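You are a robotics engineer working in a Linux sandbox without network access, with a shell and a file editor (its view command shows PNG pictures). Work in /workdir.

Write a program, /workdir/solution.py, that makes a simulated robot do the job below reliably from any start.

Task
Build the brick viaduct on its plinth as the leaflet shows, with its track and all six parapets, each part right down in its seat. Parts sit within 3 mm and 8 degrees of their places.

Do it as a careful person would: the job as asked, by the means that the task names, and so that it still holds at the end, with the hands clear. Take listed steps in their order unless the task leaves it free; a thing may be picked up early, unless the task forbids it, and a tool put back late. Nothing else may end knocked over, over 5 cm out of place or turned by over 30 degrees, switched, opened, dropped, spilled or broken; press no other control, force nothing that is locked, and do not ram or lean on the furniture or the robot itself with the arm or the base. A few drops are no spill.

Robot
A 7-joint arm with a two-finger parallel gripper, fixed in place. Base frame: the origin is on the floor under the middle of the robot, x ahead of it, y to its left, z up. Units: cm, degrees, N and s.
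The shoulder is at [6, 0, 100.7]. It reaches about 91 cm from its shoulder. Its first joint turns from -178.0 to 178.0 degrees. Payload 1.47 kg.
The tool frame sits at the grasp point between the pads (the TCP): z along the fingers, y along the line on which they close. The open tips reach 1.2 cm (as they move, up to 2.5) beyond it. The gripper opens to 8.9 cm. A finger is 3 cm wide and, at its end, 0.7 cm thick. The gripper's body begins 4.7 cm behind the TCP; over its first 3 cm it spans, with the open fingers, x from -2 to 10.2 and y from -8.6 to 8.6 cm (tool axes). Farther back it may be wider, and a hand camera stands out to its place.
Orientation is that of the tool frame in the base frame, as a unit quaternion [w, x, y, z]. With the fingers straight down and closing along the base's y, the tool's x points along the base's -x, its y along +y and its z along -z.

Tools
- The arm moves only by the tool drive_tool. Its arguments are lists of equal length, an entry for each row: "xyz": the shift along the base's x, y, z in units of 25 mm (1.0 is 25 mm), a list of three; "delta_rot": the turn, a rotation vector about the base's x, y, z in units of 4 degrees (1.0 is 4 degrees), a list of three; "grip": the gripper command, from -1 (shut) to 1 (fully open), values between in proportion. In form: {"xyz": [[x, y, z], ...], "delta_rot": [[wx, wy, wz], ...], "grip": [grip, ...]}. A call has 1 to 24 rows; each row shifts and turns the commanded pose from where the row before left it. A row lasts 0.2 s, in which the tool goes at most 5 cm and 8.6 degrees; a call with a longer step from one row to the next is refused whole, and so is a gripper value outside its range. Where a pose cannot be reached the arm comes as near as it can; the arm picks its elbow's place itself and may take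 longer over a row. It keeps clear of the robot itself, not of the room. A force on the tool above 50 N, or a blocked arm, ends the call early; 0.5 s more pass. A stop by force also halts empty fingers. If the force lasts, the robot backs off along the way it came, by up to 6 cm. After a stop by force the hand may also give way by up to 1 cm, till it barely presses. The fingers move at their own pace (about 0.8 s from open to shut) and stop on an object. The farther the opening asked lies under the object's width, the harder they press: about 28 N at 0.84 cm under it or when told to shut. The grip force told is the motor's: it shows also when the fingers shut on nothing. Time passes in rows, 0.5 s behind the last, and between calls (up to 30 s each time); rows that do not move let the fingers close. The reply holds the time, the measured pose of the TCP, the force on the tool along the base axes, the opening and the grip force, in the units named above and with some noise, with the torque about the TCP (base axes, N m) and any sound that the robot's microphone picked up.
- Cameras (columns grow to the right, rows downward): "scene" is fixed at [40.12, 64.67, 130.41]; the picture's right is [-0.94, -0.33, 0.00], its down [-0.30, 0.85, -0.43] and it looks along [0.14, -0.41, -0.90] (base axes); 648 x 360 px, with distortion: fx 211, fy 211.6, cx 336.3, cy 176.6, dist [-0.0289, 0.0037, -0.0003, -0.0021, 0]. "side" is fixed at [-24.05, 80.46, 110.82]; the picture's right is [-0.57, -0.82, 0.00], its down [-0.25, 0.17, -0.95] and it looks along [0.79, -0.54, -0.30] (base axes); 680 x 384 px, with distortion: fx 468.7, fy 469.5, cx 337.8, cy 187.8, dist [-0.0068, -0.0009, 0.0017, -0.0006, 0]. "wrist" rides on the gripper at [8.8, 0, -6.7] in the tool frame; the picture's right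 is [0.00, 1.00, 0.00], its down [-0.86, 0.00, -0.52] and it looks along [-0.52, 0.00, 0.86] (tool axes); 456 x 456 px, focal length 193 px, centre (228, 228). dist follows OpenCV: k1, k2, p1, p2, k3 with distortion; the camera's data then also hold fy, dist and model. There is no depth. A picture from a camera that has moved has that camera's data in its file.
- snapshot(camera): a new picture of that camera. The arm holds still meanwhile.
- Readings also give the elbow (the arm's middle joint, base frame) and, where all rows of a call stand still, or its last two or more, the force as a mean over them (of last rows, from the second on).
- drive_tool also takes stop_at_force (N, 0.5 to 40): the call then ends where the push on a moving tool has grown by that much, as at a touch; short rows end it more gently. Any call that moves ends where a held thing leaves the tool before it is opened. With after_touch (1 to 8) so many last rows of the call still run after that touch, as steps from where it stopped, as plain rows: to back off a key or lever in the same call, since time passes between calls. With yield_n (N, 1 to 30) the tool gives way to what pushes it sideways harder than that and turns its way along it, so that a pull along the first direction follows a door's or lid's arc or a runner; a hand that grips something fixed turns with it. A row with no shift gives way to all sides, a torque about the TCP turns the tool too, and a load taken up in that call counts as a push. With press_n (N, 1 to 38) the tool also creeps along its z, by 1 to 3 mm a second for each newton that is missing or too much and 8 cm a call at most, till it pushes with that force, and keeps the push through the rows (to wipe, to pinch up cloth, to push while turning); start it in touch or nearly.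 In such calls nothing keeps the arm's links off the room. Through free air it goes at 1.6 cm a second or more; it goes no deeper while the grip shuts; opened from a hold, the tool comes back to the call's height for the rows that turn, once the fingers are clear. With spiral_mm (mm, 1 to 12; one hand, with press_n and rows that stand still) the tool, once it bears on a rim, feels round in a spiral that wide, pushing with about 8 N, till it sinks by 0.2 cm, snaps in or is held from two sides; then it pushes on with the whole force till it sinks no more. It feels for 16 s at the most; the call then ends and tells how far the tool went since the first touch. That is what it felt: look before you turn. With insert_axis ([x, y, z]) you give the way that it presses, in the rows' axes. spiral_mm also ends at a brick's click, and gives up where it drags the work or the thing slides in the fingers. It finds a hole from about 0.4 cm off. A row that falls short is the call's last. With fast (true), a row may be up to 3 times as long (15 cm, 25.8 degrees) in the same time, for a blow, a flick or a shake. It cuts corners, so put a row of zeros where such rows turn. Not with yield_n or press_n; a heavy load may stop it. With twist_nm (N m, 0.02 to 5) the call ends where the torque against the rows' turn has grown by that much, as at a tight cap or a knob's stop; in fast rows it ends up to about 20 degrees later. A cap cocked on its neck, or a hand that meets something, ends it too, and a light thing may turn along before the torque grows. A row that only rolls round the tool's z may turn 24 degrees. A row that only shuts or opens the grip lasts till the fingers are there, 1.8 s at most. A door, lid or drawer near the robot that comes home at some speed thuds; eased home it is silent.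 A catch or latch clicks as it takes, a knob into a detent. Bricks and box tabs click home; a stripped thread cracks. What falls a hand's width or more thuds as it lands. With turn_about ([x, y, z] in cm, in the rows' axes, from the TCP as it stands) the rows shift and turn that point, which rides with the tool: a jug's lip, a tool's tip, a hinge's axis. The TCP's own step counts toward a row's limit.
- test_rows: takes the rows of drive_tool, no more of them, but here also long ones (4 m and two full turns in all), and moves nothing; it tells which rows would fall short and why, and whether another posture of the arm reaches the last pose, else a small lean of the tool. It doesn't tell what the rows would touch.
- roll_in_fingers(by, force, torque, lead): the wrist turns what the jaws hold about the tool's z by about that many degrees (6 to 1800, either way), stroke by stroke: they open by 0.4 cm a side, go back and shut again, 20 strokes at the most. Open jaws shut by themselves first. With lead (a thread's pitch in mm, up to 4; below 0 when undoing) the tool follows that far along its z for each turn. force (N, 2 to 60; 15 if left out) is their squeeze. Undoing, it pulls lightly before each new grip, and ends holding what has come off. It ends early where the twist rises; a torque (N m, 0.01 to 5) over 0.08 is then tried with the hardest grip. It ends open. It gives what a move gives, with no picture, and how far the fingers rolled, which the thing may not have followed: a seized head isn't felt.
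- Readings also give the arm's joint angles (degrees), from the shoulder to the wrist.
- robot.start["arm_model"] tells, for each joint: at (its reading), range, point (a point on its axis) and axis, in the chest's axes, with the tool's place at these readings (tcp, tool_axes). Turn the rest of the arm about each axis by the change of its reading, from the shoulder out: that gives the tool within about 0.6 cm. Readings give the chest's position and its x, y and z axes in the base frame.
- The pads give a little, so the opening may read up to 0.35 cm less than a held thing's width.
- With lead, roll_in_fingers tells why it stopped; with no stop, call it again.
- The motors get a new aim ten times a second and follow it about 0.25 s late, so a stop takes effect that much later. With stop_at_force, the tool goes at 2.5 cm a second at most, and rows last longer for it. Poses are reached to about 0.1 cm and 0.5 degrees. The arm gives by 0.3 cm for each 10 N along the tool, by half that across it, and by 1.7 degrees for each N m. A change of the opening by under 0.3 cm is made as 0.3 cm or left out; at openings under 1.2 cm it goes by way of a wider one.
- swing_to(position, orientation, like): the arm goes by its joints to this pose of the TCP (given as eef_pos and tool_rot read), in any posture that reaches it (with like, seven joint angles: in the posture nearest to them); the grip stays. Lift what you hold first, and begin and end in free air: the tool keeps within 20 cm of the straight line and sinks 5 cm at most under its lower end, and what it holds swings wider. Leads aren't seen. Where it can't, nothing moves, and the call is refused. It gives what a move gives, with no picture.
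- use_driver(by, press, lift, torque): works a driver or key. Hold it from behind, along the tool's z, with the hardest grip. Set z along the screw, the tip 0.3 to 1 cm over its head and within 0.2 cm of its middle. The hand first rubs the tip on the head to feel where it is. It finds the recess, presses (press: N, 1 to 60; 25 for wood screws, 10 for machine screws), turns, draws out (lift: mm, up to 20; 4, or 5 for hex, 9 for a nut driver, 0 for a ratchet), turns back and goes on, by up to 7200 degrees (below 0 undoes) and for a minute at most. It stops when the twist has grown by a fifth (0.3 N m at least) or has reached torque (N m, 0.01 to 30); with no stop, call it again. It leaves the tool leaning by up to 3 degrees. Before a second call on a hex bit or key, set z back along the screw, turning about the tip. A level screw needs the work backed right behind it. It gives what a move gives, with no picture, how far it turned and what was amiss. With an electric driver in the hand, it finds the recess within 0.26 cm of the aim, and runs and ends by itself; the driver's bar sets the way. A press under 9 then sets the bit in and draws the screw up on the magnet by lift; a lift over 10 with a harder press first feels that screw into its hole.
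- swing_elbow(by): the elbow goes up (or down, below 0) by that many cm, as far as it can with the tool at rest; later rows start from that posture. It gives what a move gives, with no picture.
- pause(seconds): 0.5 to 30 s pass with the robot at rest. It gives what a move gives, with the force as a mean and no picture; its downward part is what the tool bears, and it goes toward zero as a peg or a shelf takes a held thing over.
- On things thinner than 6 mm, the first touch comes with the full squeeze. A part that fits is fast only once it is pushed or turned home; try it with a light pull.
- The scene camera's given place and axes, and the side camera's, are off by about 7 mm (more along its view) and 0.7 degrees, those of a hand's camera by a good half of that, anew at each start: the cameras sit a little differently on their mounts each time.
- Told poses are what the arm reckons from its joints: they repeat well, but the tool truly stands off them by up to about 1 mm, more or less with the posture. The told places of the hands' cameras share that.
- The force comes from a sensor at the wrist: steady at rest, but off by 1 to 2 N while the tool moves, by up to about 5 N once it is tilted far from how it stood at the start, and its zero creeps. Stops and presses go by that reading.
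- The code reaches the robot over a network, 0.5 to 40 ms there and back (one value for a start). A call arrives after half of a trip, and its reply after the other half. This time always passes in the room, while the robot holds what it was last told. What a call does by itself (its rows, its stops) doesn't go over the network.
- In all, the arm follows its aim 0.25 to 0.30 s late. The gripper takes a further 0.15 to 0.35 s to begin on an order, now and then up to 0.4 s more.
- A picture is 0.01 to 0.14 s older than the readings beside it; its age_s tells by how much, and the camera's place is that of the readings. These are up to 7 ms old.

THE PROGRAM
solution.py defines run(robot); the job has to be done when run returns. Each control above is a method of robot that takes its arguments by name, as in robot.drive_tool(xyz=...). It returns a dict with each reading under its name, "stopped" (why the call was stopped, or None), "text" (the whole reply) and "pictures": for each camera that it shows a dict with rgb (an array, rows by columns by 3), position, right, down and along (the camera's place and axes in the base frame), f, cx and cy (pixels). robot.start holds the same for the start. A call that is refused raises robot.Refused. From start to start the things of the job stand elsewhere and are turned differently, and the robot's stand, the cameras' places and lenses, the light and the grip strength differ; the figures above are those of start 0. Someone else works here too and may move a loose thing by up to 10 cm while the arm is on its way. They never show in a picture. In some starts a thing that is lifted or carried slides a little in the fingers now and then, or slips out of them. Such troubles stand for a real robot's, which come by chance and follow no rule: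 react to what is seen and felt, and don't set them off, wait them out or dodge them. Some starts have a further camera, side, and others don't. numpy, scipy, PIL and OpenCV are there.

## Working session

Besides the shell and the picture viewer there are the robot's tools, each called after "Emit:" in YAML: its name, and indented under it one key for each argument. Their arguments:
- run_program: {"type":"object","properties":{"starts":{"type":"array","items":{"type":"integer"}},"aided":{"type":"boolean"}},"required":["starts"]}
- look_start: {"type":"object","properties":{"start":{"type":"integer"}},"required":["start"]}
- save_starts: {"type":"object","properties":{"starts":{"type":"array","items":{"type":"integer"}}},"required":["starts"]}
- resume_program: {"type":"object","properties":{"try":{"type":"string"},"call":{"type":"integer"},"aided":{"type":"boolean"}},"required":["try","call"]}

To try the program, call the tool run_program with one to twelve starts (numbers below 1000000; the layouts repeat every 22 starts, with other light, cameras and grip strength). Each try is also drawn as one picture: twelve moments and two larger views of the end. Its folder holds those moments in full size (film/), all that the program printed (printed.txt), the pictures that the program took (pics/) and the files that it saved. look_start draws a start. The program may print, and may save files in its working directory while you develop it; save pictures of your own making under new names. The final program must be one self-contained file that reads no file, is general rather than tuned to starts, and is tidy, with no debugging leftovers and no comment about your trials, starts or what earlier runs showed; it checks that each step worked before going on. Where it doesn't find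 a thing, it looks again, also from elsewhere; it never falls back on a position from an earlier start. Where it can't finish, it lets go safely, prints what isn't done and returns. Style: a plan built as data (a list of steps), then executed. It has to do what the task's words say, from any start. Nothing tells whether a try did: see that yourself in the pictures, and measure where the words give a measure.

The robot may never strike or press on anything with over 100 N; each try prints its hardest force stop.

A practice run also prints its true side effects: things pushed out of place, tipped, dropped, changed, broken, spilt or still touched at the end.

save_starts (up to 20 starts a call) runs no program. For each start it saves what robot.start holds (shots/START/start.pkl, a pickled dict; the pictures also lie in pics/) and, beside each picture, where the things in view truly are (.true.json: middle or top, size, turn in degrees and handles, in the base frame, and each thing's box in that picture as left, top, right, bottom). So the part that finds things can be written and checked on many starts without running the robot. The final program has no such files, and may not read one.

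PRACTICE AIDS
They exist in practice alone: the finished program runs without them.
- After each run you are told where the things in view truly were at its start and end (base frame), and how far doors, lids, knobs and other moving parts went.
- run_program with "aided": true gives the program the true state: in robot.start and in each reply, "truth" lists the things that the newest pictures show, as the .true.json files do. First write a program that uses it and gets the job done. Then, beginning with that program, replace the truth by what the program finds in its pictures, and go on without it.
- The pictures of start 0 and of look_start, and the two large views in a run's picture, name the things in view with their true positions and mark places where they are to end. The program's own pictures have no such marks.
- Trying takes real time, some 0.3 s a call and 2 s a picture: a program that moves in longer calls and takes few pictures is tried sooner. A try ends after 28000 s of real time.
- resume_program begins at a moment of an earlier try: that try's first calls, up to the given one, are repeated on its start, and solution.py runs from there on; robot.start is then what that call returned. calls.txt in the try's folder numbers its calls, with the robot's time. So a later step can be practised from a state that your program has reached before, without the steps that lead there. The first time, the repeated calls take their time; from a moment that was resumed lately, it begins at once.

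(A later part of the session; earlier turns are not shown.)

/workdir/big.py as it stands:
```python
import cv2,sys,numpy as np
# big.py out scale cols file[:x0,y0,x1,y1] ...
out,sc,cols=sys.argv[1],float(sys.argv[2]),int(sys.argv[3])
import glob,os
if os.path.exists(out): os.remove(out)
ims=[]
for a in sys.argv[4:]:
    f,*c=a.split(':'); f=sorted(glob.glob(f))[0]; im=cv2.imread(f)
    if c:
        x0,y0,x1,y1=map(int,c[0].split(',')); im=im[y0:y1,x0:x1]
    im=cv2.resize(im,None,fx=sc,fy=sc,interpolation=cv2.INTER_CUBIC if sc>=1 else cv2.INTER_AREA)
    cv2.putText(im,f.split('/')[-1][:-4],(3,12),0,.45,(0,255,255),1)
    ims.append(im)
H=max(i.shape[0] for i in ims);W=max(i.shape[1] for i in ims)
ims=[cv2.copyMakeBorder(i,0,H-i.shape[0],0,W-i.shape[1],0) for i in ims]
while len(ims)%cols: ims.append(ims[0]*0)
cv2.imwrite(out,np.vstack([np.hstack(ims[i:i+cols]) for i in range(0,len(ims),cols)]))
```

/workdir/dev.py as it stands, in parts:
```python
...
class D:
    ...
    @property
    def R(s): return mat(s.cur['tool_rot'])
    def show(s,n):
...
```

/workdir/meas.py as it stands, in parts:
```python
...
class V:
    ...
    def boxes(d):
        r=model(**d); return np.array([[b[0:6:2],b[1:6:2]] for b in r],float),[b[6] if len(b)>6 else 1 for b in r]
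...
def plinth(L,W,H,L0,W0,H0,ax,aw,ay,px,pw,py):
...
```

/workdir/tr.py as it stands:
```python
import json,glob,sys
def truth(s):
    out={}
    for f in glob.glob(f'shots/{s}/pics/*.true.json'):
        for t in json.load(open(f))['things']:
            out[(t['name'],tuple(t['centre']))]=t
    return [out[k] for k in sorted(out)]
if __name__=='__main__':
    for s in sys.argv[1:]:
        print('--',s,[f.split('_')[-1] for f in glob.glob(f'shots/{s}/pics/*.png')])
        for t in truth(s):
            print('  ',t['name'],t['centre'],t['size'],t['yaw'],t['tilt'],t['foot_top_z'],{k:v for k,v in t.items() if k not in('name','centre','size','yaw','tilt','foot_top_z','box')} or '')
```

View /workdir/v/a.png

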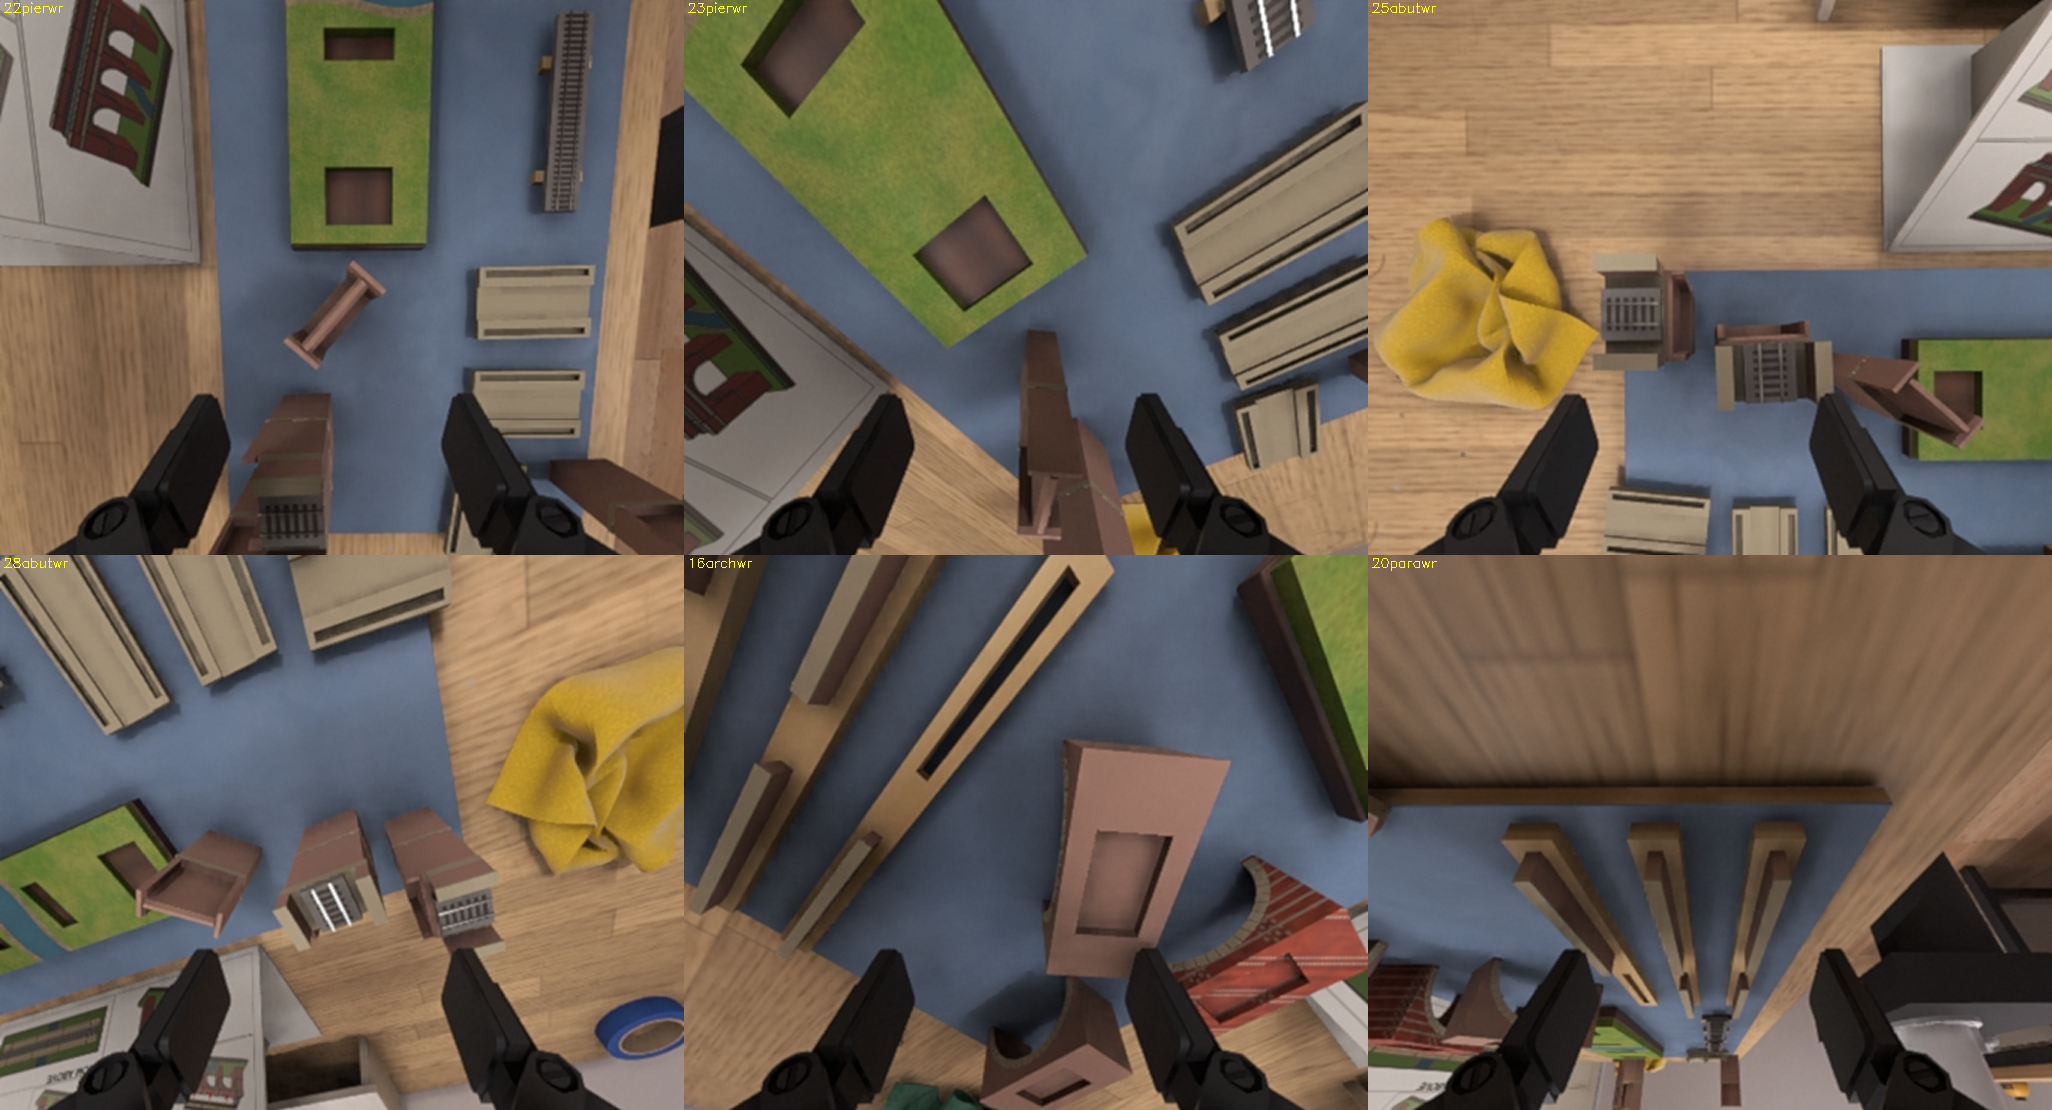

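```bash
mkdir -p /workdir/src; cd /workdir; cat > src/a_geom.py <<'E'
"""Builds the brick viaduct: finds each part, turns it upright if need be, seats it, checks it.

Lengths are in cm. A pose is a 4x4 matrix in the base frame. The "site" is the frame of the kit's
board: its origin lies on the board under the plinth's middle, x runs along the viaduct, y away
from the robot and z up. A part's frame has its origin in the middle of its foot.
"""
import itertools
from collections import namedtuple

import cv2
import numpy as np
from scipy.spatial.transform import Rotation

cv2.setNumThreads(1)
RANDOM = np.random.default_rng(0)

# ------------------------------------------------------------------------------------ geometry

X, Y, Z = np.eye(3)
CORNERS = np.array(list(itertools.product((0, 1), repeat=3)))


def frame(rotation=np.eye(3), position=(0, 0, 0)):
    pose = np.eye(4)
    pose[:3, :3], pose[:3, 3] = rotation, position
    return pose


def shift(*offset):
    return frame(position=np.ravel(offset))


def spin(axis, degrees=1.0):
    return frame(cv2.Rodrigues(np.radians(np.asarray(axis, float) * degrees))[0])


def invert(pose):
    return frame(pose[:3, :3].T, -pose[:3, 3] @ pose[:3, :3])


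def apply(pose, points):
    return points @ pose[:3, :3].T + pose[:3, 3]


def about(point, motion):
    """The motion, carried out about a point instead of the origin."""
    return shift(point) @ motion @ shift(-np.asarray(point))


def unit(vector):
    return vector / (np.linalg.norm(vector, axis=-1, keepdims=True) + 1e-12)


def turn_between(start, end):
    """The rotation vector, in degrees, that takes one pose's orientation to the other's."""
    return np.degrees(Rotation.from_matrix(end[:3, :3] @ start[:3, :3].T).as_rotvec())


def tilt_of(direction):
    return np.degrees(np.arccos(np.clip(direction[2], -1, 1)))


def aligning(source, target):
    """The least turn that takes one direction to another."""
    axis = np.cross(source, target)
    return spin(unit(axis), np.degrees(np.arctan2(np.linalg.norm(axis), source @ target)))


def box_corners(boxes):
    return boxes[..., :1, :] + CORNERS * (boxes[..., 1:, :] - boxes[..., :1, :])


def within(boxes, points):
    return ((points[:, None] > boxes[:, 0]) & (points[:, None] < boxes[:, 1])).all(2)


def hidden(boxes, points, eye):
    """Which of the points the boxes hide from the eye."""
    ray = eye - points
    ray[np.abs(ray) < 1e-9] = 1e-9
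    enter, leave = 0.0, 1.0
    for axis in range(3):
        low, high = ((boxes[:, side, axis, None] - points[:, axis]) / ray[:, axis] for side in (0, 1))
        enter = np.maximum(enter, np.minimum(low, high))
        leave = np.minimum(leave, np.maximum(low, high))
    return (leave > enter).any(0)


def solids(boxes, poses):
    """Boxes put at poses, as rows of middle, half sizes and the three axes."""
    poses = np.reshape(poses, (-1, 4, 4))
    rows = np.empty((len(poses), len(boxes), 5, 3))
    rows[:, :, 0] = np.einsum("pij,bj->pbi", poses[:, :3, :3], boxes.mean(1)) + poses[:, None, :3, 3]
    rows[:, :, 1] = (boxes[:, 1] - boxes[:, 0]) / 2
    rows[:, :, 2:] = poses[:, None, :3, :3].transpose(0, 1, 3, 2)
    return rows.reshape(-1, 5, 3)


def clearance(these, those, enough=3.0):
    """The least gap between two sets of solids, by separating axes; below zero they overlap."""
    def extent(rows):
        return np.einsum("na,nai->ni", rows[:, 1], np.abs(rows[:, 2:]))

    apart = np.abs(these[:, None, 0] - those[:, 0]) - extent(these)[:, None] - extent(those)
    i, j = np.nonzero(apart.max(2) < enough)
    if not len(i):
        return enough
    a, b = these[i], those[j]
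    crossed = np.cross(a[:, 2:, None], b[:, None, 2:]).reshape(-1, 9, 3)
    axes = np.concatenate([a[:, 2:], b[:, 2:], unit(crossed)], 1)
    gap = np.abs(axes @ (a[:, 0] - b[:, 0])[..., None])
    for rows in (a, b):
        gap -= np.abs(axes @ rows[:, 2:].transpose(0, 2, 1)) @ rows[:, 1, :, None]
    gap[:, 6:][np.linalg.norm(crossed, axis=2) < 1e-3] = -np.inf
    return min(enough, gap.max(1).min())


E
cat > src/b_kit.py <<'E'
# ------------------------------------------------------------------------------------- the kit

BOARD, GRAVEL, BRICK, STONE, TABLE, WOOD, GRASS = range(7)
BOARD_THICKNESS = 1.2
BOARD_X, BOARD_Y = (-43.0, 43.0), (-20.5, 11.5)


def block(x, y, z, material=BRICK):
    """One box; a single number stands for a span from minus to plus that much."""
    spans = [sorted(span) if np.ndim(span) else (-span, span) for span in (x, y, z)]
    return [(np.transpose(spans), material)]


def pair(x, y, z, material=BRICK):
    """A box and its mirror image across y = 0."""
    return block(x, y, z, material) + block(x, np.negative(y), z, material)


def holed(length, width, z, holes, material, y=0.0):
    """A slab with holes, each given as (x of its middle, half length, half width)."""
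    blocks, start = [], -length
    for middle, half, wide in holes:
        blocks += block((start, middle - half), (y - width, y + width), z, material)
        for side in (-1, 1):
            blocks += block((middle - half, middle + half), (y + side * wide, y + side * width), z, material)
        start = middle + half
    return blocks + block((start, length), (y - width, y + width), z, material)


class Shape:
    """A union of boxes, with sample points along its edges, on its skin and inside it."""

    def __init__(self, blocks, step=0.4):
        self.boxes = np.array([box for box, _ in blocks], float)
        self.materials = np.array([material for _, material in blocks])
        self.hull = np.array([self.boxes[:, 0].min(0), self.boxes[:, 1].max(0)])
        self.middle, self.size = self.hull.mean(0), self.hull[1] - self.hull[0]
        self.corners = box_corners(self.boxes).reshape(-1, 3)
        self.edges = self._edge_samples(step)
        self.skin = self._skin_samples()
        cloud = RANDOM.uniform(*self.hull, (400, 3))
        self.inside = cloud[within(self.boxes, cloud).any(1)][:60]

    def material_at(self, points):
        hits = within(self.boxes, points)
        return np.where(hits.any(1), self.materials[hits.argmax(1)], -1)

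    def _edge_samples(self, step):
        """Rows of point, direction and the way out of the body."""
        rows = []
        for (low, high), axis in itertools.product(self.boxes, range(3)):
            along, first, second = np.roll(np.eye(3), -axis, 0)
            count = max(1, round((high - low)[axis] / step))
            share = (np.arange(count)[:, None] + 0.5) / count * along
            points = low + (high - low) * np.vstack([share + c for c in CORNERS if not c[axis]])
            quarters = np.array([first + second, first - second, -first - second, second - first])
            around = np.array([self.material_at(points + 0.004 * q) for q in quarters]).T
            filled = (around >= 0).sum(1)
            seam = (filled == 2) & (np.where(around >= 0, around, GRASS).min(1) < around.max(1))
            out = unit((around < 0) @ quarters)
            rows.append(np.stack([points, 0 * points + along, out], 1)[(filled % 2 == 1) | seam])
        rows = np.concatenate(rows)
        return rows[np.unique(rows[:, :2].round(2).reshape(-1, 6), axis=0, return_index=True)[1]]

    def _skin_samples(self, count=300):
        """Points, normals, materials, and the area that each point stands for."""
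        sizes = self.boxes[:, 1] - self.boxes[:, 0]
        areas = (sizes.prod(1, keepdims=True) / sizes).ravel()
        tries = 4 * count
        box, axis = np.divmod(np.searchsorted(np.cumsum(areas), (np.arange(tries) + 0.5) / tries * areas.sum()), 3)
        share = (np.arange(tries)[:, None] * (0.8191725, 0.6710436, 0.5497005) + 0.5) % 1
        side = np.arange(tries) % 2
        share[np.arange(tries), axis] = side
        points, normals = self.boxes[box, 0] + share * sizes[box], np.eye(3)[axis] * (2 * side[:, None] - 1)
        outer = self.material_at(points + 0.004 * normals) < 0
        return points[outer], normals[outer], self.materials[box][outer], 2 * areas.sum() / tries


def arch_shape(length=4.14, width=2.0, radius=3.62):
    steps = np.linspace(0, radius, 7)
    blocks = holed(length, width, (4.4, 4.8), [(0, 2.0, 1.18)], BRICK) + block(length, width, (radius, 4.4))
    for low, high in zip(steps, steps[1:]):
        for side in (-1, 1):
            blocks += block((side * np.sqrt(radius ** 2 - low ** 2), side * length), width, (low, high))
    shape = Shape(blocks)
    x, y, z = shape.edges[:, 0].T
    stepped = (z > 0.01) & (z < 4.0) & (np.abs(x) < length - 0.01)
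    vault = [[(radius * np.cos(a), side * width, radius * np.sin(a)), (-np.sin(a), 0, np.cos(a)),
              unit(np.array([-np.cos(a), side, -np.sin(a)]))]
             for a in np.linspace(0.1, np.pi - 0.1, 26) for side in (-1, 1)]
    shape.edges = np.concatenate([shape.edges[~stepped], vault])
    return shape


SHAPES = {
    "abutment": Shape(
        block(2.0, 2.45, (0, 6.15)) + block((-2.0, 1.15), 2.45, (6.15, 10.9))
        + pair((1.15, 2.0), (2.1, 2.45), (6.15, 10.9)) + block((-2.0, 0.85), 2.45, (10.9, 11.5), STONE)
        + block((-2.0, 0.85), 1.25, (11.5, 12.0), GRAVEL) + pair((-2.0, 0.85), (2.0, 2.6), (11.5, 12.6))
        + pair((-2.0, 0.85), (1.95, 2.6), (12.6, 12.9), STONE), 0.5),
    "pier": Shape(
        block(1.0, 2.45, (0, 6.15)) + pair(1.0, (2.08, 2.45), (6.15, 10.9)) + block(0.25, 2.08, (6.15, 10.85)), 0.5),
    "arch": arch_shape(),
    "deck": Shape(
        block(1.95, 1.1, (0, 0.4), STONE) + block(4.46, 2.8, (0.4, 0.8), STONE)
        + block(4.46, 1.3, (0.8, 0.88), STONE)
        + holed(4.46, 0.75, (0.8, 1.2), [(0, 4.0, 0.27)], STONE, 2.05)
        + holed(4.46, 0.75, (0.8, 1.2), [(0, 4.0, 0.27)], STONE, -2.05)),
    "track": Shape(block(6.73, 1.25, (0, 0.57), GRAVEL) + pair(6.73, (0.44, 0.56), (0.57, 0.8), GRAVEL)),
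    "parapet": Shape(
        block(4.0, 0.25, (0, 0.4)) + block(4.39, 0.29, (0.4, 1.62)) + block(4.39, 0.29, (1.62, 1.7), STONE), 0.3),
}
E
python3 - <<'E'
import pickle,glob,cv2,numpy as np
L=pickle.load(open('/workdir/runs/006_start14/log.pkl','rb'))
E
cd /workdir; python3 big.py v/a.png 3.5 3 m/20*:130,170,300,300 m/19*:130,130,330,300 m/21*:130,100,330,270 m/27*:130,130,300,300 m/26*:130,100,330,270 m/24*:130,130,330,300
```

```text
(no output)
```

View /workdir/v/a.png

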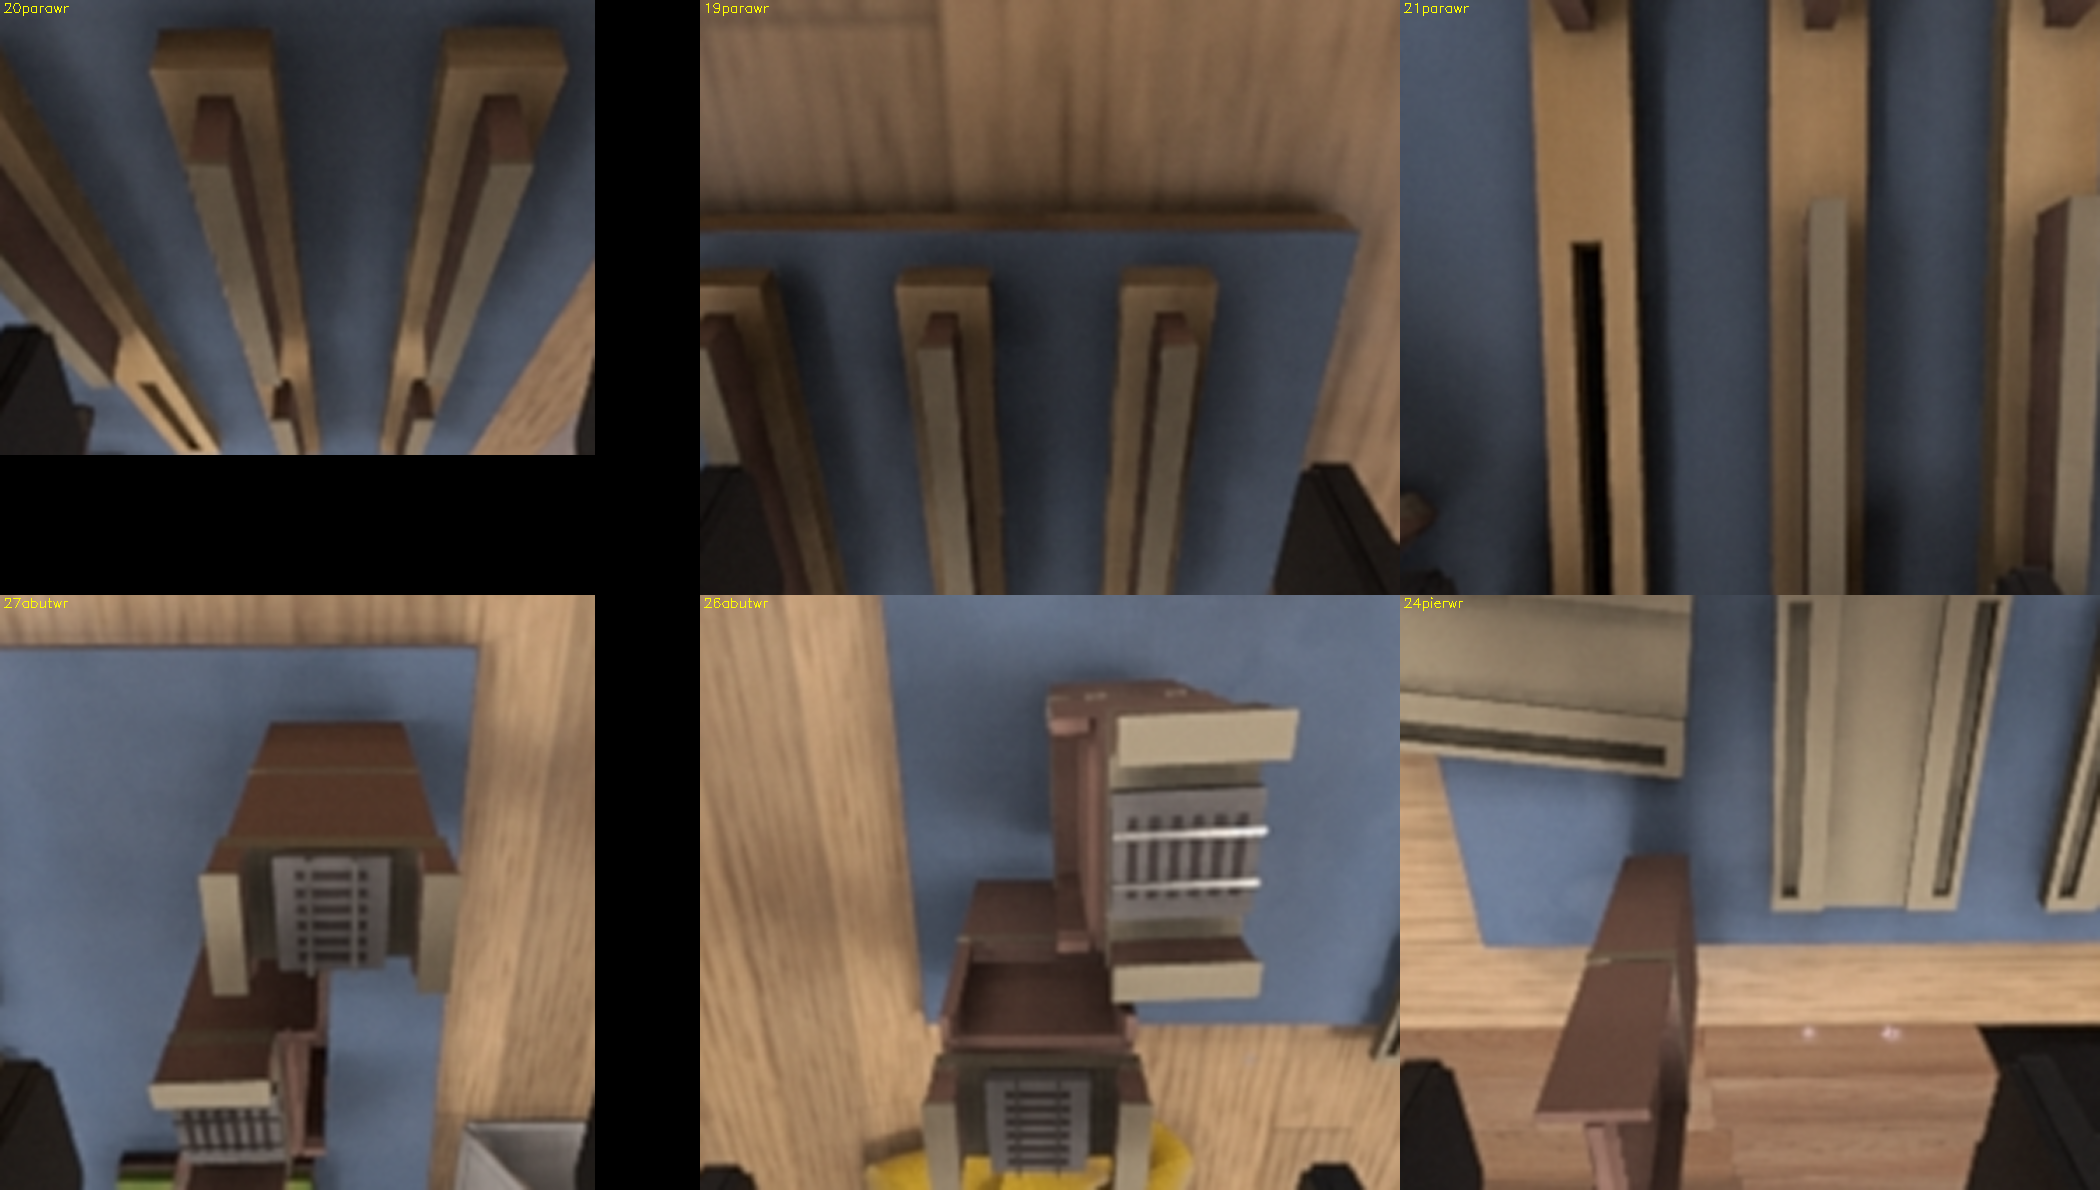

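```bash
cd /workdir; python3 - <<'E'
s=open('src/b_kit.py').read()
s=s.replace("pair((-2.0, 0.85), (2.0, 2.6), (11.5, 12.6))","pair((-2.0, 0.85), (2.0, 2.6), (11.5, 12.88))").replace("pair((-2.0, 0.85), (1.95, 2.6), (12.6, 12.9), STONE)","pair((-2.0, 0.85), (2.0, 2.6), (12.88, 12.9), STONE)")
s=s.replace("(0.4, 1.62)) + block(4.39, 0.29, (1.62, 1.7), STONE)","(0.4, 1.68)) + block(4.39, 0.29, (1.68, 1.7), STONE)")
s+='''
SOCKETS = [(-14.5, 2.02, 2.46), (-4.5, 1.02, 2.46), (4.5, 1.02, 2.46), (14.5, 2.02, 2.46)]
LAWN = Shape(holed(17.8, 5.0, (1.4, 2.2), SOCKETS, GRASS), 0.6)
PLINTH = Shape(holed(17.8, 5.0, (1.4, 2.2), SOCKETS, GRASS) + block(18.0, 5.2, (0, 1.4)), 0.6)
RACK = Shape(holed(10.8, 0.8, (0, 0.7), [(-5.9, 4.05, 0.3), (5.9, 4.05, 0.3)], WOOD))
STAND = Shape(block(0.4, 1.8, (0, 0.7), WOOD))
BOARD_TILES = Shape([tile for xs in itertools.pairwise(np.linspace(*BOARD_X, 9))
                     for ys in itertools.pairwise(np.linspace(*BOARD_Y, 4))
                     for tile in block(xs, ys, (-0.01, 0), BOARD)], 5)


class Body:
    """A shape at a pose."""

    def __init__(self, shape, pose, kind=None):
        self.shape, self.pose, self.kind = shape, pose, kind

    def at(self, pose):
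        return Body(self.shape, pose, self.kind)

    @property
    def middle(self):
        return apply(self.pose, self.shape.middle)

    @property
    def bottom(self):
        return apply(self.pose, self.shape.corners)[:, 2].min()

    def hull(self):
        return solids(self.shape.hull[None], self.pose)

    def solids(self):
        return solids(self.shape.boxes, self.pose)

    def distance(self, other):
        """How far the same corner of two poses lies apart at most."""
        corners = box_corners(self.shape.hull)
        return np.linalg.norm(apply(self.pose, corners) - apply(other.pose, corners), axis=1).max()


def part(kind, pose):
    return Body(SHAPES[kind], pose, kind)


def fixtures(site):
    """What is fast to the board: the parapet racks, the track stands and the plinth."""
    return ([Body(RACK, site @ shift(31.5, y, 0)) for y in (-9, -13, -17)]
            + [Body(STAND, site @ shift(x, -15.5, 0)) for x in (-12.5, -4.5, 4.5, 12.5)] + [Body(PLINTH, site)])


'''
open('src/b_kit.py','w').write(s)
E
cat > src/c_hand.py <<'E'
# ------------------------------------------------------------------------------------ the hand

OPEN = 8.89
CAMERA_MOUNT = frame(np.array([(0, 1, 0), (-0.8557, 0, -0.5174), (-0.5174, 0, 0.8557)]).T, (8.66, 0, -6.76))


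def tip_reach(opening):
    """How far the finger tips stand beyond the TCP; the linkage swings them out as they shut."""
    return np.sqrt(5.5 ** 2 - (opening / 2 - 0.9) ** 2) - 3.0


def finger_boxes(opening, shut=None):
    """The fingers and their links, or the room they sweep between two openings."""
    shut = opening if shut is None else shut
    inner, outer, tip, root = shut / 2, opening / 2, tip_reach(shut), tip_reach(opening)
    blocks = (pair(1.5, (inner, outer + 0.78), (root - 1.0, tip))
              + pair(1.5, (inner, outer + 1.15), (root - 3.0, tip - 1.0))
              + pair(1.6, (inner, outer + 2.6), (root - 4.4, root - 3.0))
              + pair(1.8, (0, outer + 4.2), (-8.0, root - 4.4)))
    return np.array([box for box, _ in blocks])


PALM_BOXES = np.array([box for box, _ in
                       block(2.6, 5.3, (-7.7, -4.7)) + block(3.9, 5.4, (-15, -7.7))
                       + block((0, 10.4), 1.6, (-11.5, -4.7)) + block((-5.2, 0), 2.2, (-12.7, -8.1))
                       + block(4.8, 6.5, (-30, -15))])


def hand_boxes(opening, shut=None):
    return np.concatenate([finger_boxes(opening, shut), PALM_BOXES])


E
cat > src/d_view.py <<'E'
# ------------------------------------------------------------------------------------ pictures

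def read_map(image, pixels):
    pixels = pixels.astype(np.float32)
    return cv2.remap(image, pixels[..., 0], pixels[..., 1], cv2.INTER_CUBIC, borderMode=cv2.BORDER_REPLICATE)


class View:
    """A picture with its camera, and the maps that the searches read."""

    def __init__(self, picture, camera, tool=None, opening=OPEN):
        rgb = np.ascontiguousarray(picture["rgb"])
        self.camera, self.tool = camera, tool
        self.lens = np.array([(picture["f"], 0, picture["cx"] - 0.5),
                              (0, picture.get("fy", picture["f"]), picture["cy"] - 0.5), (0, 0, 1)])
        if picture.get("dist") is not None:
            rgb = cv2.undistort(rgb, self.lens, np.asarray(picture["dist"], float))
        self.height, self.width = rgb.shape[:2]
        smooth = cv2.GaussianBlur(rgb.astype(np.float32), (0, 0), 0.6)
        self.tone = np.sqrt(smooth + 8)
        logs = np.log(cv2.GaussianBlur(smooth, (0, 0), 0.5) + 2)
        self.chroma = (logs[..., 0] - logs[..., 1]) + 1j * (logs[..., 1] - logs[..., 2])
        self.trust = np.clip((smooth[..., 1] - 12) / 30, 0, 1)
        slope = (cv2.Sobel(self.tone, -1, 1, 0) + 1j * cv2.Sobel(self.tone, -1, 0, 1)) / 8
        grain = (slope ** 2).sum(2) / ((np.abs(slope) ** 2).sum(2) + 0.3 ** 2)
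        self.grain = cv2.GaussianBlur(grain.real, (0, 0), 0.8) + 1j * cv2.GaussianBlur(grain.imag, (0, 0), 0.8)
        self.free = np.zeros(rgb.shape[:2], np.uint8)
        self.free[4:-4, 4:-4] = 1
        if tool is not None:
            self._mask_hand(opening)

    def _mask_hand(self, opening):
        boxes = finger_boxes(opening)
        boxes[:, 0, 2] = np.maximum(boxes[:, 0, 2], -6)
        for corners in box_corners(boxes):
            self.fill(self.free, apply(self.tool, corners), 0)
        self.free[int(self.lens[1, 2] + 0.7 * self.lens[1, 1]):] = 0
        self.free = cv2.erode(self.free, np.ones((5, 5)))

    @property
    def eye(self):
        return self.camera[:3, 3]

    def projection(self):
        return self.lens @ invert(self.camera)[:3]

    def project(self, points):
        rays = apply(self.projection(), points)
        return rays[..., :2] / np.maximum(rays[..., 2:], 1e-3), rays[..., 2]

    def shows(self, points):
        pixels, depth = self.project(points)
        columns, rows = np.clip(pixels + 0.5, 0, (self.width - 1, self.height - 1)).astype(int).T
        return (depth > 1) & (self.free[rows, columns] > 0)

    def fill(self, image, corners, value):
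        pixels, depth = self.project(corners)
        if depth.min() > 1:
            cv2.fillConvexPoly(image, cv2.convexHull(np.int32(pixels * 8 + 0.5)), int(value), cv2.LINE_8, 3)

    def flatten(self, image, plane, size):
        """The image as it lies on a plane, whose pose is scaled to take cells to places."""
        return cv2.warpPerspective(image, self.projection() @ plane[:, (0, 1, 3)], size,
                                   flags=cv2.INTER_LINEAR | cv2.WARP_INVERSE_MAP)

    def unhidden(self, body, points, others):
        """Which points, given in the body's frame, show in the picture."""
        world = apply(body.pose, points)
        seen = self.shows(world)
        for other in [body] + self.in_front(body, others):
            back = invert(other.pose)
            seen[seen] = ~hidden(other.shape.boxes, apply(back, world[seen]), apply(back, self.eye))
        return seen

    def in_front(self, body, others):
        """The others that may hide some of the body."""
        middle, reach = body.middle, np.linalg.norm(body.shape.size) / 2
        line, near = self.eye - middle, []
        for other in others:
            offset = other.middle - middle
            off_line = offset - line * np.clip(offset @ line / (line @ line), 0, 1)
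            if np.linalg.norm(off_line) < reach + np.linalg.norm(other.shape.size) / 2:
                near.append(other)
        return near

    def edges_of(self, body, others=(), outline=False):
        """The body's edge points that show, and the normal to each edge in the picture."""
        points, along, out = body.shape.edges.transpose(1, 0, 2)
        seen = self.unhidden(body, points + 0.02 * out, others)
        if outline:
            to_eye = unit(apply(invert(body.pose), self.eye) - points)
            seen &= np.abs((out * to_eye).sum(1)) < np.abs((np.cross(out, along) * to_eye).sum(1))
        points, along = points[seen], along[seen]
        run = self.project(apply(body.pose, points + 0.01 * along))[0] - self.project(apply(body.pose, points))[0]
        return points, unit(run)[:, ::-1] * (-1, 1), np.linalg.norm(run, axis=1) * 100

    def find_edges(self, image, pixels, normals, radius):
        """How far along each normal the nearest clear step in the image lies, and how clear it is."""
        steps = np.arange(-radius - 1, radius + 1.01, 0.5)
        lines = pixels[:, None] + steps[:, None] * normals[:, None]
        sideways = normals[:, None, ::-1] * (-1.5, 1.5)
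        profile = sum(read_map(image, lines + side * sideways) for side in (-1, 0, 1)) / 3
        profile = profile.reshape(*lines.shape[:2], -1)
        slope, steps = np.linalg.norm(profile[:, 2:] - profile[:, :-2], axis=2), steps[1:-1]
        before, here, after = slope[:, :-2], slope[:, 1:-1], slope[:, 2:]
        merit = ((here >= after) & (here > before)) * np.minimum(here, 0.8) * np.exp(-1.4 * (steps[1:-1] / radius) ** 2)
        pick = np.arange(len(pixels)), merit.argmax(1)
        before, here, after = before[pick], here[pick], after[pick]
        offset = steps[pick[1] + 1] + 0.25 * (before - after) / np.minimum(before - 2 * here + after, -1e-6)
        found = merit[pick] > 0
        return np.where(found, offset, 0), found * np.clip((here - 0.1) / 0.4, 0, 1)


def fixed_view(picture):
    return View(picture, frame(np.column_stack([picture[axis] for axis in ("right", "down", "along")]),
                               picture["position"]))


def edge_equations(view, body, others, radius, image=None):
    """Weighted normal equations' rows for a small motion of the body, in the base frame."""
    points, normals, _ = view.edges_of(body, others, outline=image is not None)
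    if not len(points):
        return np.zeros((0, 3)), np.zeros((0, 3)), np.zeros(0), np.zeros(0)
    world = apply(body.pose, points)
    pixels, depth = view.project(world)
    offset, clear = view.find_edges(view.tone if image is None else image, pixels, normals, radius)
    rows = view.projection()[:, :3]
    pull = (normals @ rows[:2] - (normals * pixels).sum(1)[:, None] * rows[2]) / depth[:, None]
    return world, pull, offset, clear


def twist(step):
    return shift(step[:3]) @ spin(np.degrees(step[3:]))


FREE = (1, 1, 1, 15, 15, 15)
LEVEL = (1, 1, 0.005, 0.05, 0.05, 15)


def fit_edges(body, views, others=(), slack=FREE, axes=np.eye(3), radii=(3, 2, 2, 1.5, 1.5)):
    """Draws the body's edges onto those in the pictures.

    slack tells how far (cm and degrees, along and about the axes) it is expected to be off.
    Returns the body and the share of its visible edges that the pictures bear out.
    """
    basis = np.kron(np.eye(2), axes)
    prior = basis @ np.diag(1 / np.r_[slack[:3], np.radians(slack[3:])] ** 2) @ basis.T
    moved, support = np.zeros(6), 0.0
    for radius in radii:
        world, pull, offset, clear = map(np.concatenate, zip(*(edge_equations(v, body, others, radius) for v in views)))
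        if len(world) < 8:
            return body, 0.0
        rows = np.hstack([pull, np.cross(world - body.middle, pull)])
        step = np.zeros(6)
        for _ in range(3):
            weight = clear / (1 + ((offset - rows @ step) * 3 / radius) ** 2)
            step = np.linalg.solve((rows.T * weight) @ rows + prior, rows.T @ (weight * offset) - prior @ moved)
        moved += step
        body = body.at(about(body.middle, twist(step)) @ body.pose)
        support = np.mean(np.minimum(2 * clear, 1) * np.exp(-((offset - rows @ step) / 0.9) ** 2))
    return body, support


def green_of(view):
    lean = view.chroma.imag - view.chroma.real
    return np.clip((lean - 0.25) / 0.25, 0, 1) * (view.chroma.real < 0.14) * view.free


def spot_plinth(views, middle, span, heights, cell):
    """The best match of a green slab flanked by blue: its site frame and the match, 0 to 1."""
    size = int(2 * span / cell)
    across = np.arange(-int(22 / cell), int(22 / cell) + 1) * cell
    colours = [np.dstack([green_of(v), (v.chroma.real < -0.04) * (v.chroma.imag < 0) * v.free, v.free])
               .astype(np.float32) for v in views]
    best = (-1, None)
    for height in heights:
        plane = shift(middle[0] - span, middle[1] - span, height) @ np.diag([cell, cell, 1, 1])
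        total = sum(view.flatten(image, plane, (size, size)) for view, image in zip(views, colours))
        green, blue = (total[..., i] / np.maximum(total[..., 2], 1) for i in (0, 1))
        for yaw in np.radians(np.arange(0, 180, 3)):
            u = np.abs(across * np.cos(yaw) + across[:, None] * np.sin(yaw))
            v = np.abs(across[:, None] * np.cos(yaw) - across * np.sin(yaw))
            slab, flanks = (u < 17.8) & (v < 5), (u < 18) & (v > 6.5) & (v < 10)
            border = (u < 20.5) & (v < 8) & ~slab
            match = (cv2.filter2D(green, -1, slab / slab.sum() - border / border.sum(), borderType=0)
                     + 0.5 * cv2.filter2D(blue, -1, flanks / flanks.sum(), borderType=0)) / 1.3
            _, score, _, (column, row) = cv2.minMaxLoc(match)
            if score > best[0]:
                best = (score, shift(apply(plane, np.array([column, row, -2.2]))) @ spin(Z, np.degrees(yaw)))
    score, site = best
    return (site if site[:2, 1] @ site[:2, 3] > 0 else site @ spin(Z, 180)), score


def calibrate(site, views):
    """Fits the plinth and the camera's seat on the hand together, and corrects the views."""
    lawns = [cv2.GaussianBlur(3 * green_of(view).astype(np.float32), (0, 0), 1) for view in views]
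    prior = np.diag(1 / np.array([3, 3, 3, 1e-5, 1e-5, 0.1, 0.5, 0.5, 0.5, 0.01, 0.01, 0.01]) ** 2)
    moved = np.zeros(12)
    for radius in (14, 10, 7, 5, 4, 3, 2, 2, 1.5, 1.5):
        parts = []
        for view, lawn in zip(views, lawns):
            rough = radius > 3
            world, pull, offset, clear = edge_equations(
                view, Body(LAWN if rough else PLINTH, site), (), radius, lawn if rough else None)
            turn = view.camera[:3, :3]
            parts.append((np.hstack([pull, np.cross(world - site[:3, 3], pull),
                                     -pull @ turn, -np.cross(world - view.eye, pull) @ turn]), offset, clear))
        rows, offset, clear = map(np.concatenate, zip(*parts))
        step = np.zeros(12)
        for _ in range(4):
            weight = clear / (1 + ((offset - rows @ step) * 3 / radius) ** 2)
            step = np.linalg.solve((rows.T * weight) @ rows + prior, rows.T @ (weight * offset) - prior @ moved)
        moved += step
        site = about(site[:3, 3], twist(step[:6])) @ site
        for view in views:
            view.camera = view.camera @ twist(step[6:])
    support = np.mean(np.minimum(2 * clear, 1) * np.exp(-((offset - rows @ step) / 0.9) ** 2))
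    return site, invert(views[0].tool) @ views[0].camera, support


def pose_of(reading):
    w, x, y, z = reading["tool_rot"]
    return frame(Rotation.from_quat([x, y, z, w]).as_matrix(), reading["eef_pos"])


def wrist_view(picture, reading, mount):
    """The picture's own axes give the tool's turn more finely than the reading does."""
    axes = np.column_stack([picture[axis] for axis in ("right", "down", "along")])
    tool = frame(Rotation.from_matrix(axes @ CAMERA_MOUNT[:3, :3].T).as_matrix(), reading["eef_pos"])
    return View(picture, tool @ mount, tool, reading["width"])


E
cat > mk.sh <<'E'
cat /workdir/src/[a-z]_*.py > /workdir/via.py
E
sh mk.sh; cat > t1.py <<'E'
from via import *
import pickle,glob,time,sys
from tr import truth
def true_site(s):
    tr=[t for t in truth(s%22) if 'track' in t['name']]
    c=np.mean([t['centre'][:2] for t in tr],0); return shift(*c,75.2)@spin(Z,tr[0]['yaw'])@shift(0,15.5,0)
def load(s):
    L=pickle.load(open(glob.glob(f'/workdir/runs/01[12]_start{s}/log.pkl')[0],'rb')); return L[:-1],L[-1][1]
SS=[0,1,2,3,4,5,7,9,11,12,13,15,17,18,19,20]
if __name__=='__main__':
  for s in list(range(26))+[44,45]:
    st=pickle.load(open(f'shots/{s}/start.pkl','rb')); t=time.time(); T=true_site(s); o=[]
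    for cams in (['scene'],['scene','side']):
        site,sc=spot_plinth([fixed_view(st['pictures'][c]) for c in cams],(40,0),75,range(65,92,3),1.25)
        o+=[round(sc,2),apply(invert(T),site[:3,3]).round(1),turn_between(T,site)[2].round()]
    print(s,*o,round(time.time()-t,1))
E
python3 t1.py
```

```text
0 0.95 [-3.6  0.9  2.6] -0.0 0.82 [-0.9  0.1 -0.4] -0.0 1.8
1 0.97 [-1.5 -1.1 -0.4] -0.0 0.85 [-5.  -1.1  2.6] -0.0 1.8
2 0.95 [-3.  -0.3  2.6] -0.0 0.84 [-1.3 -0.3 -0.4] -0.0 2.0
3 0.86 [ 1.8 -2.   2.6] -0.0 0.8 [-0.8  0.5 -0.4] -0.0 2.1
4 0.95 [-1.  -0.6 -0.4] -0.0 0.83 [-3.6  0.3  2.6] -0.0 2.0
5 0.93 [ 1.1 -0.6 -0.4] -0.0 0.78 [ 1.1 -0.6 -0.4] -0.0 1.9
6 0.94 [-1.   0.6  2.6] -0.0 0.82 [ 0.8  0.6 -0.4] -0.0 1.8
7 0.96 [-0.1 -0.3  2.6] -0.0 0.8 [-1.  -1.1 -0.4] -0.0 1.8
8 0.89 [-0.8  0.5 -0.4] -0.0 0.81 [-0.8  0.5 -0.4] -0.0 2.0
9 0.88 [ 1.7 -5.   2.6] -0.0 0.78 [-0.1 -1.5 -0.4] -0.0 2.4
10 0.72 [ 3.1 -2.9  2.6] -0.0 0.66 [ 0.5 -0.3 -0.4] -0.0 2.3
11 0.97 [-0.4 -0.5 -0.4] -0.0 0.9 [-0.4 -0.5 -0.4] -0.0 2.4
12 0.96 [-3.3  2.1  2.6] -0.0 0.81 [-1.5  0.3 -0.4] -0.0 2.3
13 0.93 [-1.   1.2  2.6] -0.0 0.69 [ 9.7  1.2 -3.4] -0.0 2.4
14 0.86 [-3.2  0.5  2.6] -0.0 0.77 [ 0.5  0.5 -0.4] -0.0 2.3
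15 0.83 [ 1.1 -2.3  2.6] -0.0 0.71 [ 0.2  0.3 -0.4] -0.0 2.3
16 0.93 [-1.6  1.2  2.6] -0.0 0.8 [ 0.2 -0.6 -0.4] -0.0 2.4
17 0.86 [ 2.3 -4.1  2.6] -0.0 0.83 [ 0.5 -0.5 -0.4] -0.0 2.3
18 0.93 [-0.4 -0.5  2.6] -0.0 0.76 [-2.2 -0.5  2.6] -0.0 2.4
19 0.73 [ 0.8 -1.7 -0.4] -0.0 0.75 [ 0.8 -1.7 -0.4] -0.0 2.3
20 0.94 [ 0.5 -0.5 -0.4] -0.0 0.83 [ 0.5 -0.5 -0.4] -0.0 2.4
21 0.88 [ 0.5 -0.8 -0.4] 3.0 0.8 [-3.2 -2.   2.6] 3.0 2.4
22 0.9 [-3.6 -0.8  2.6] -0.0 0.79 [-0.9  0.1 -0.4] -0.0 2.3
23 0.78 [ 0.3 -1.1 -0.4] -0.0 0.75 [-0.6 -0.3 -0.4] -0.0 2.3
24 0.94 [-2.2 -1.2  2.6] -0.0 0.87 [-0.4 -1.2 -0.4] -0.0 2.4
25 0.85 [-4.5 -3.2  2.6] -0.0 0.83 [-4.5 -3.2  2.6] -0.0 2.3
44 0.97 [-0.9  0.1 -0.4] -0.0 0.71 [-1.8 -0.8 -0.4] -0.0 2.3
45 0.95 [-0.6 -0.3 -0.4] -0.0 0.83 [ 2.1  0.6 -3.4] -0.0 2.3
```

```bash
cd /workdir; cat > t2.py <<'E'
from t1 import *
out={}
for s in SS:
    L,st=load(s); T=true_site(s); t=time.time()
    site,sc=spot_plinth([fixed_view(st['pictures']['scene'])],(40,0),75,range(65,92,3),1.25)
    V=[wrist_view(l[2],l[3],CAMERA_MOUNT) for l in L if l[0]=='cal']
    site,sc2=spot_plinth(V,site[:2,3],32,site[2,3]+2.2+np.arange(-6,4.1,1),.6)
    e0=apply(invert(T),site[:3,3]).round(1); t1=time.time()
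    site,mount,sup=calibrate(site,V); d=invert(CAMERA_MOUNT)@mount
    VA=[wrist_view(l[2],l[3],mount) for l in L]
    site2,mount2,sup2=calibrate(site,VA); d2=invert(mount)@mount2
    print(s,round(sc2,2),e0,apply(invert(T),site[:3,3]).round(2),turn_between(T,site)[2].round(2),round(sup,2),d[:3,3].round(2),turn_between(np.eye(4),d).round(2),'| all',(site2-site)[:3,3].round(2),d2[:3,3].round(2),turn_between(np.eye(4),d2).round(2),round(sup2,2),round(t1-t,1),round(time.time()-t1,1))
    out[s]=(site2,mount2)
pickle.dump(out,open('cal.pkl','wb'))
E
python3 t2.py
```

```text
0 0.92 [0.2 0.2 0.6] [-0.01  0.03  0.06] 0.5 0.9 [0.32 0.49 0.48] [ 0.46 -0.05 -0.28] | all [ 0.01 -0.01 -0.04] [ 0.07 -0.03 -0.  ] [-0.06 -0.24  0.48] 0.79 2.9 0.7
1 0.9 [-0.2 -0.2  0.6] [-0.03  0.03 -0.06] 0.17 0.91 [ 0.15 -0.17 -0.39] [ 0.42  0.29 -0.02] | all [ 0.   -0.    0.01] [ 0.04 -0.03 -0.03] [-0.09 -0.1   0.11] 0.83 2.9 0.7
2 0.94 [-0.1 -0.2  0.6] [-0.1  -0.04  0.03] -0.01 0.9 [0.23 0.14 0.12] [ 0.2   0.16 -0.12] | all [ 0.    0.   -0.01] [-0.03 -0.06 -0.02] [-0.12  0.07 -0.05] 0.81 2.9 0.6
3 0.93 [0.1 0.2 0.6] [ 0.   -0.    0.14] 0.06 0.92 [-0.46 -0.01  0.75] [-0.18  0.04 -0.2 ] | all [ 0.01  0.01 -0.01] [ 0.09 -0.04  0.01] [-0.07 -0.19 -0.04] 0.85 2.9 0.6
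4 0.94 [-0.1 -0.   0.6] [-0.03 -0.02 -0.02] -0.14 0.87 [-0.09  0.37  0.39] [0.15 0.23 0.11] | all [-0.    0.   -0.02] [ 0.   -0.04 -0.03] [-0.09  0.02 -0.12] 0.74 2.9 0.6
5 0.9 [ 0.3 -0.   0.6] [ 0.03  0.03 -0.04] -0.16 0.88 [-0.06  0.29  0.77] [ 0.2  -0.36  0.51] | all [-0.    0.    0.04] [ 0.07  0.02 -0.03] [-0.   -0.11 -0.15] 0.78 3.1 0.6
7 0.92 [ 0.3 -0.1  0.6] [-0.06  0.06 -0.01] -0.17 0.91 [ 0.25 -0.13  0.8 ] [ 0.2  -0.22 -0.16] | all [-0.    0.    0.01] [ 0.03 -0.02 -0.02] [-0.06 -0.04 -0.18] 0.79 2.9 0.6
9 0.94 [-0.  -0.2  0.6] [-0.04 -0.04 -0.05] 0.18 0.9 [-0.02  0.14 -0.21] [ 0.38 -0.04 -0.18] | all [ 0.   -0.    0.01] [ 0.03 -0.04 -0.04] [-0.11 -0.1   0.19] 0.8 2.9 0.6
11 0.94 [-0.4  0.  -0.4] [-0.06  0.08 -0.11] -0.19 0.92 [ 0.05  0.06 -0.46] [-0.23 -0.09  0.41] | all [-0.01  0.01  0.02] [-0.02 -0.02 -0.04] [-0.06  0.1  -0.24] 0.86 2.6 0.5
12 0.93 [0.1 0.1 0.6] [-0.01  0.01 -0.01] -0.32 0.9 [ 0.21 -0.29  0.07] [ 0.   -0.41  0.04] | all [ 0.01 -0.    0.03] [-0.11 -0.02 -0.05] [-0.09  0.23 -0.06] 0.85 2.5 0.5
13 0.94 [-0.1  0.   0.6] [-0.07  0.04  0.06] -0.1 0.93 [0.16 0.49 0.07] [-0.02 -0.24  0.07] | all [-0.01  0.   -0.03] [ 0.   -0.05 -0.02] [-0.1   0.03 -0.14] 0.86 2.5 0.5
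15 0.91 [-0.6 -0.1  0.6] [ 0.04  0.01 -0.09] 0.11 0.89 [ 0.67 -0.06  0.22] [ 0.   -0.15 -0.26] | all [0.01 0.   0.05] [-0.02 -0.03 -0.07] [-0.14  0.01  0.17] 0.8 2.5 0.5
17 0.91 [-0.2 -0.1  0.6] [ 0.   -0.03 -0.11] 0.27 0.87 [ 0.28 -0.06  0.36] [ 0.13  0.32 -0.14] | all [ 0.01 -0.    0.04] [ 0.04  0.01 -0.04] [-0.02 -0.13  0.25] 0.78 2.7 0.6
18 0.96 [-0.4  0.   0.6] [-0.02  0.06 -0.23] -0.02 0.88 [-0.23 -0.03  0.19] [-0.17  0.24  0.22] | all [-0.   -0.    0.16] [ 0.08  0.03 -0.22] [-0.13 -0.16 -0.04] 0.74 2.8 0.6
19 0.91 [-0.4  0.1 -0.4] [0.06 0.01 0.  ] -0.15 0.88 [ 0.03  0.32 -0.27] [-0.11  0.21  0.  ] | all [-0.01  0.01 -0.03] [-0.03 -0.03 -0.03] [-0.08  0.09 -0.11] 0.75 2.8 0.6
20 0.93 [-0.3  0.   0.6] [ 0.04  0.03 -0.07] -0.01 0.9 [ 0.15 -0.33  0.22] [-0.12  0.05 -0.16] | all [-0.    0.    0.05] [ 0.03 -0.   -0.07] [-0.07 -0.05 -0.01] 0.82 2.6 0.5
```

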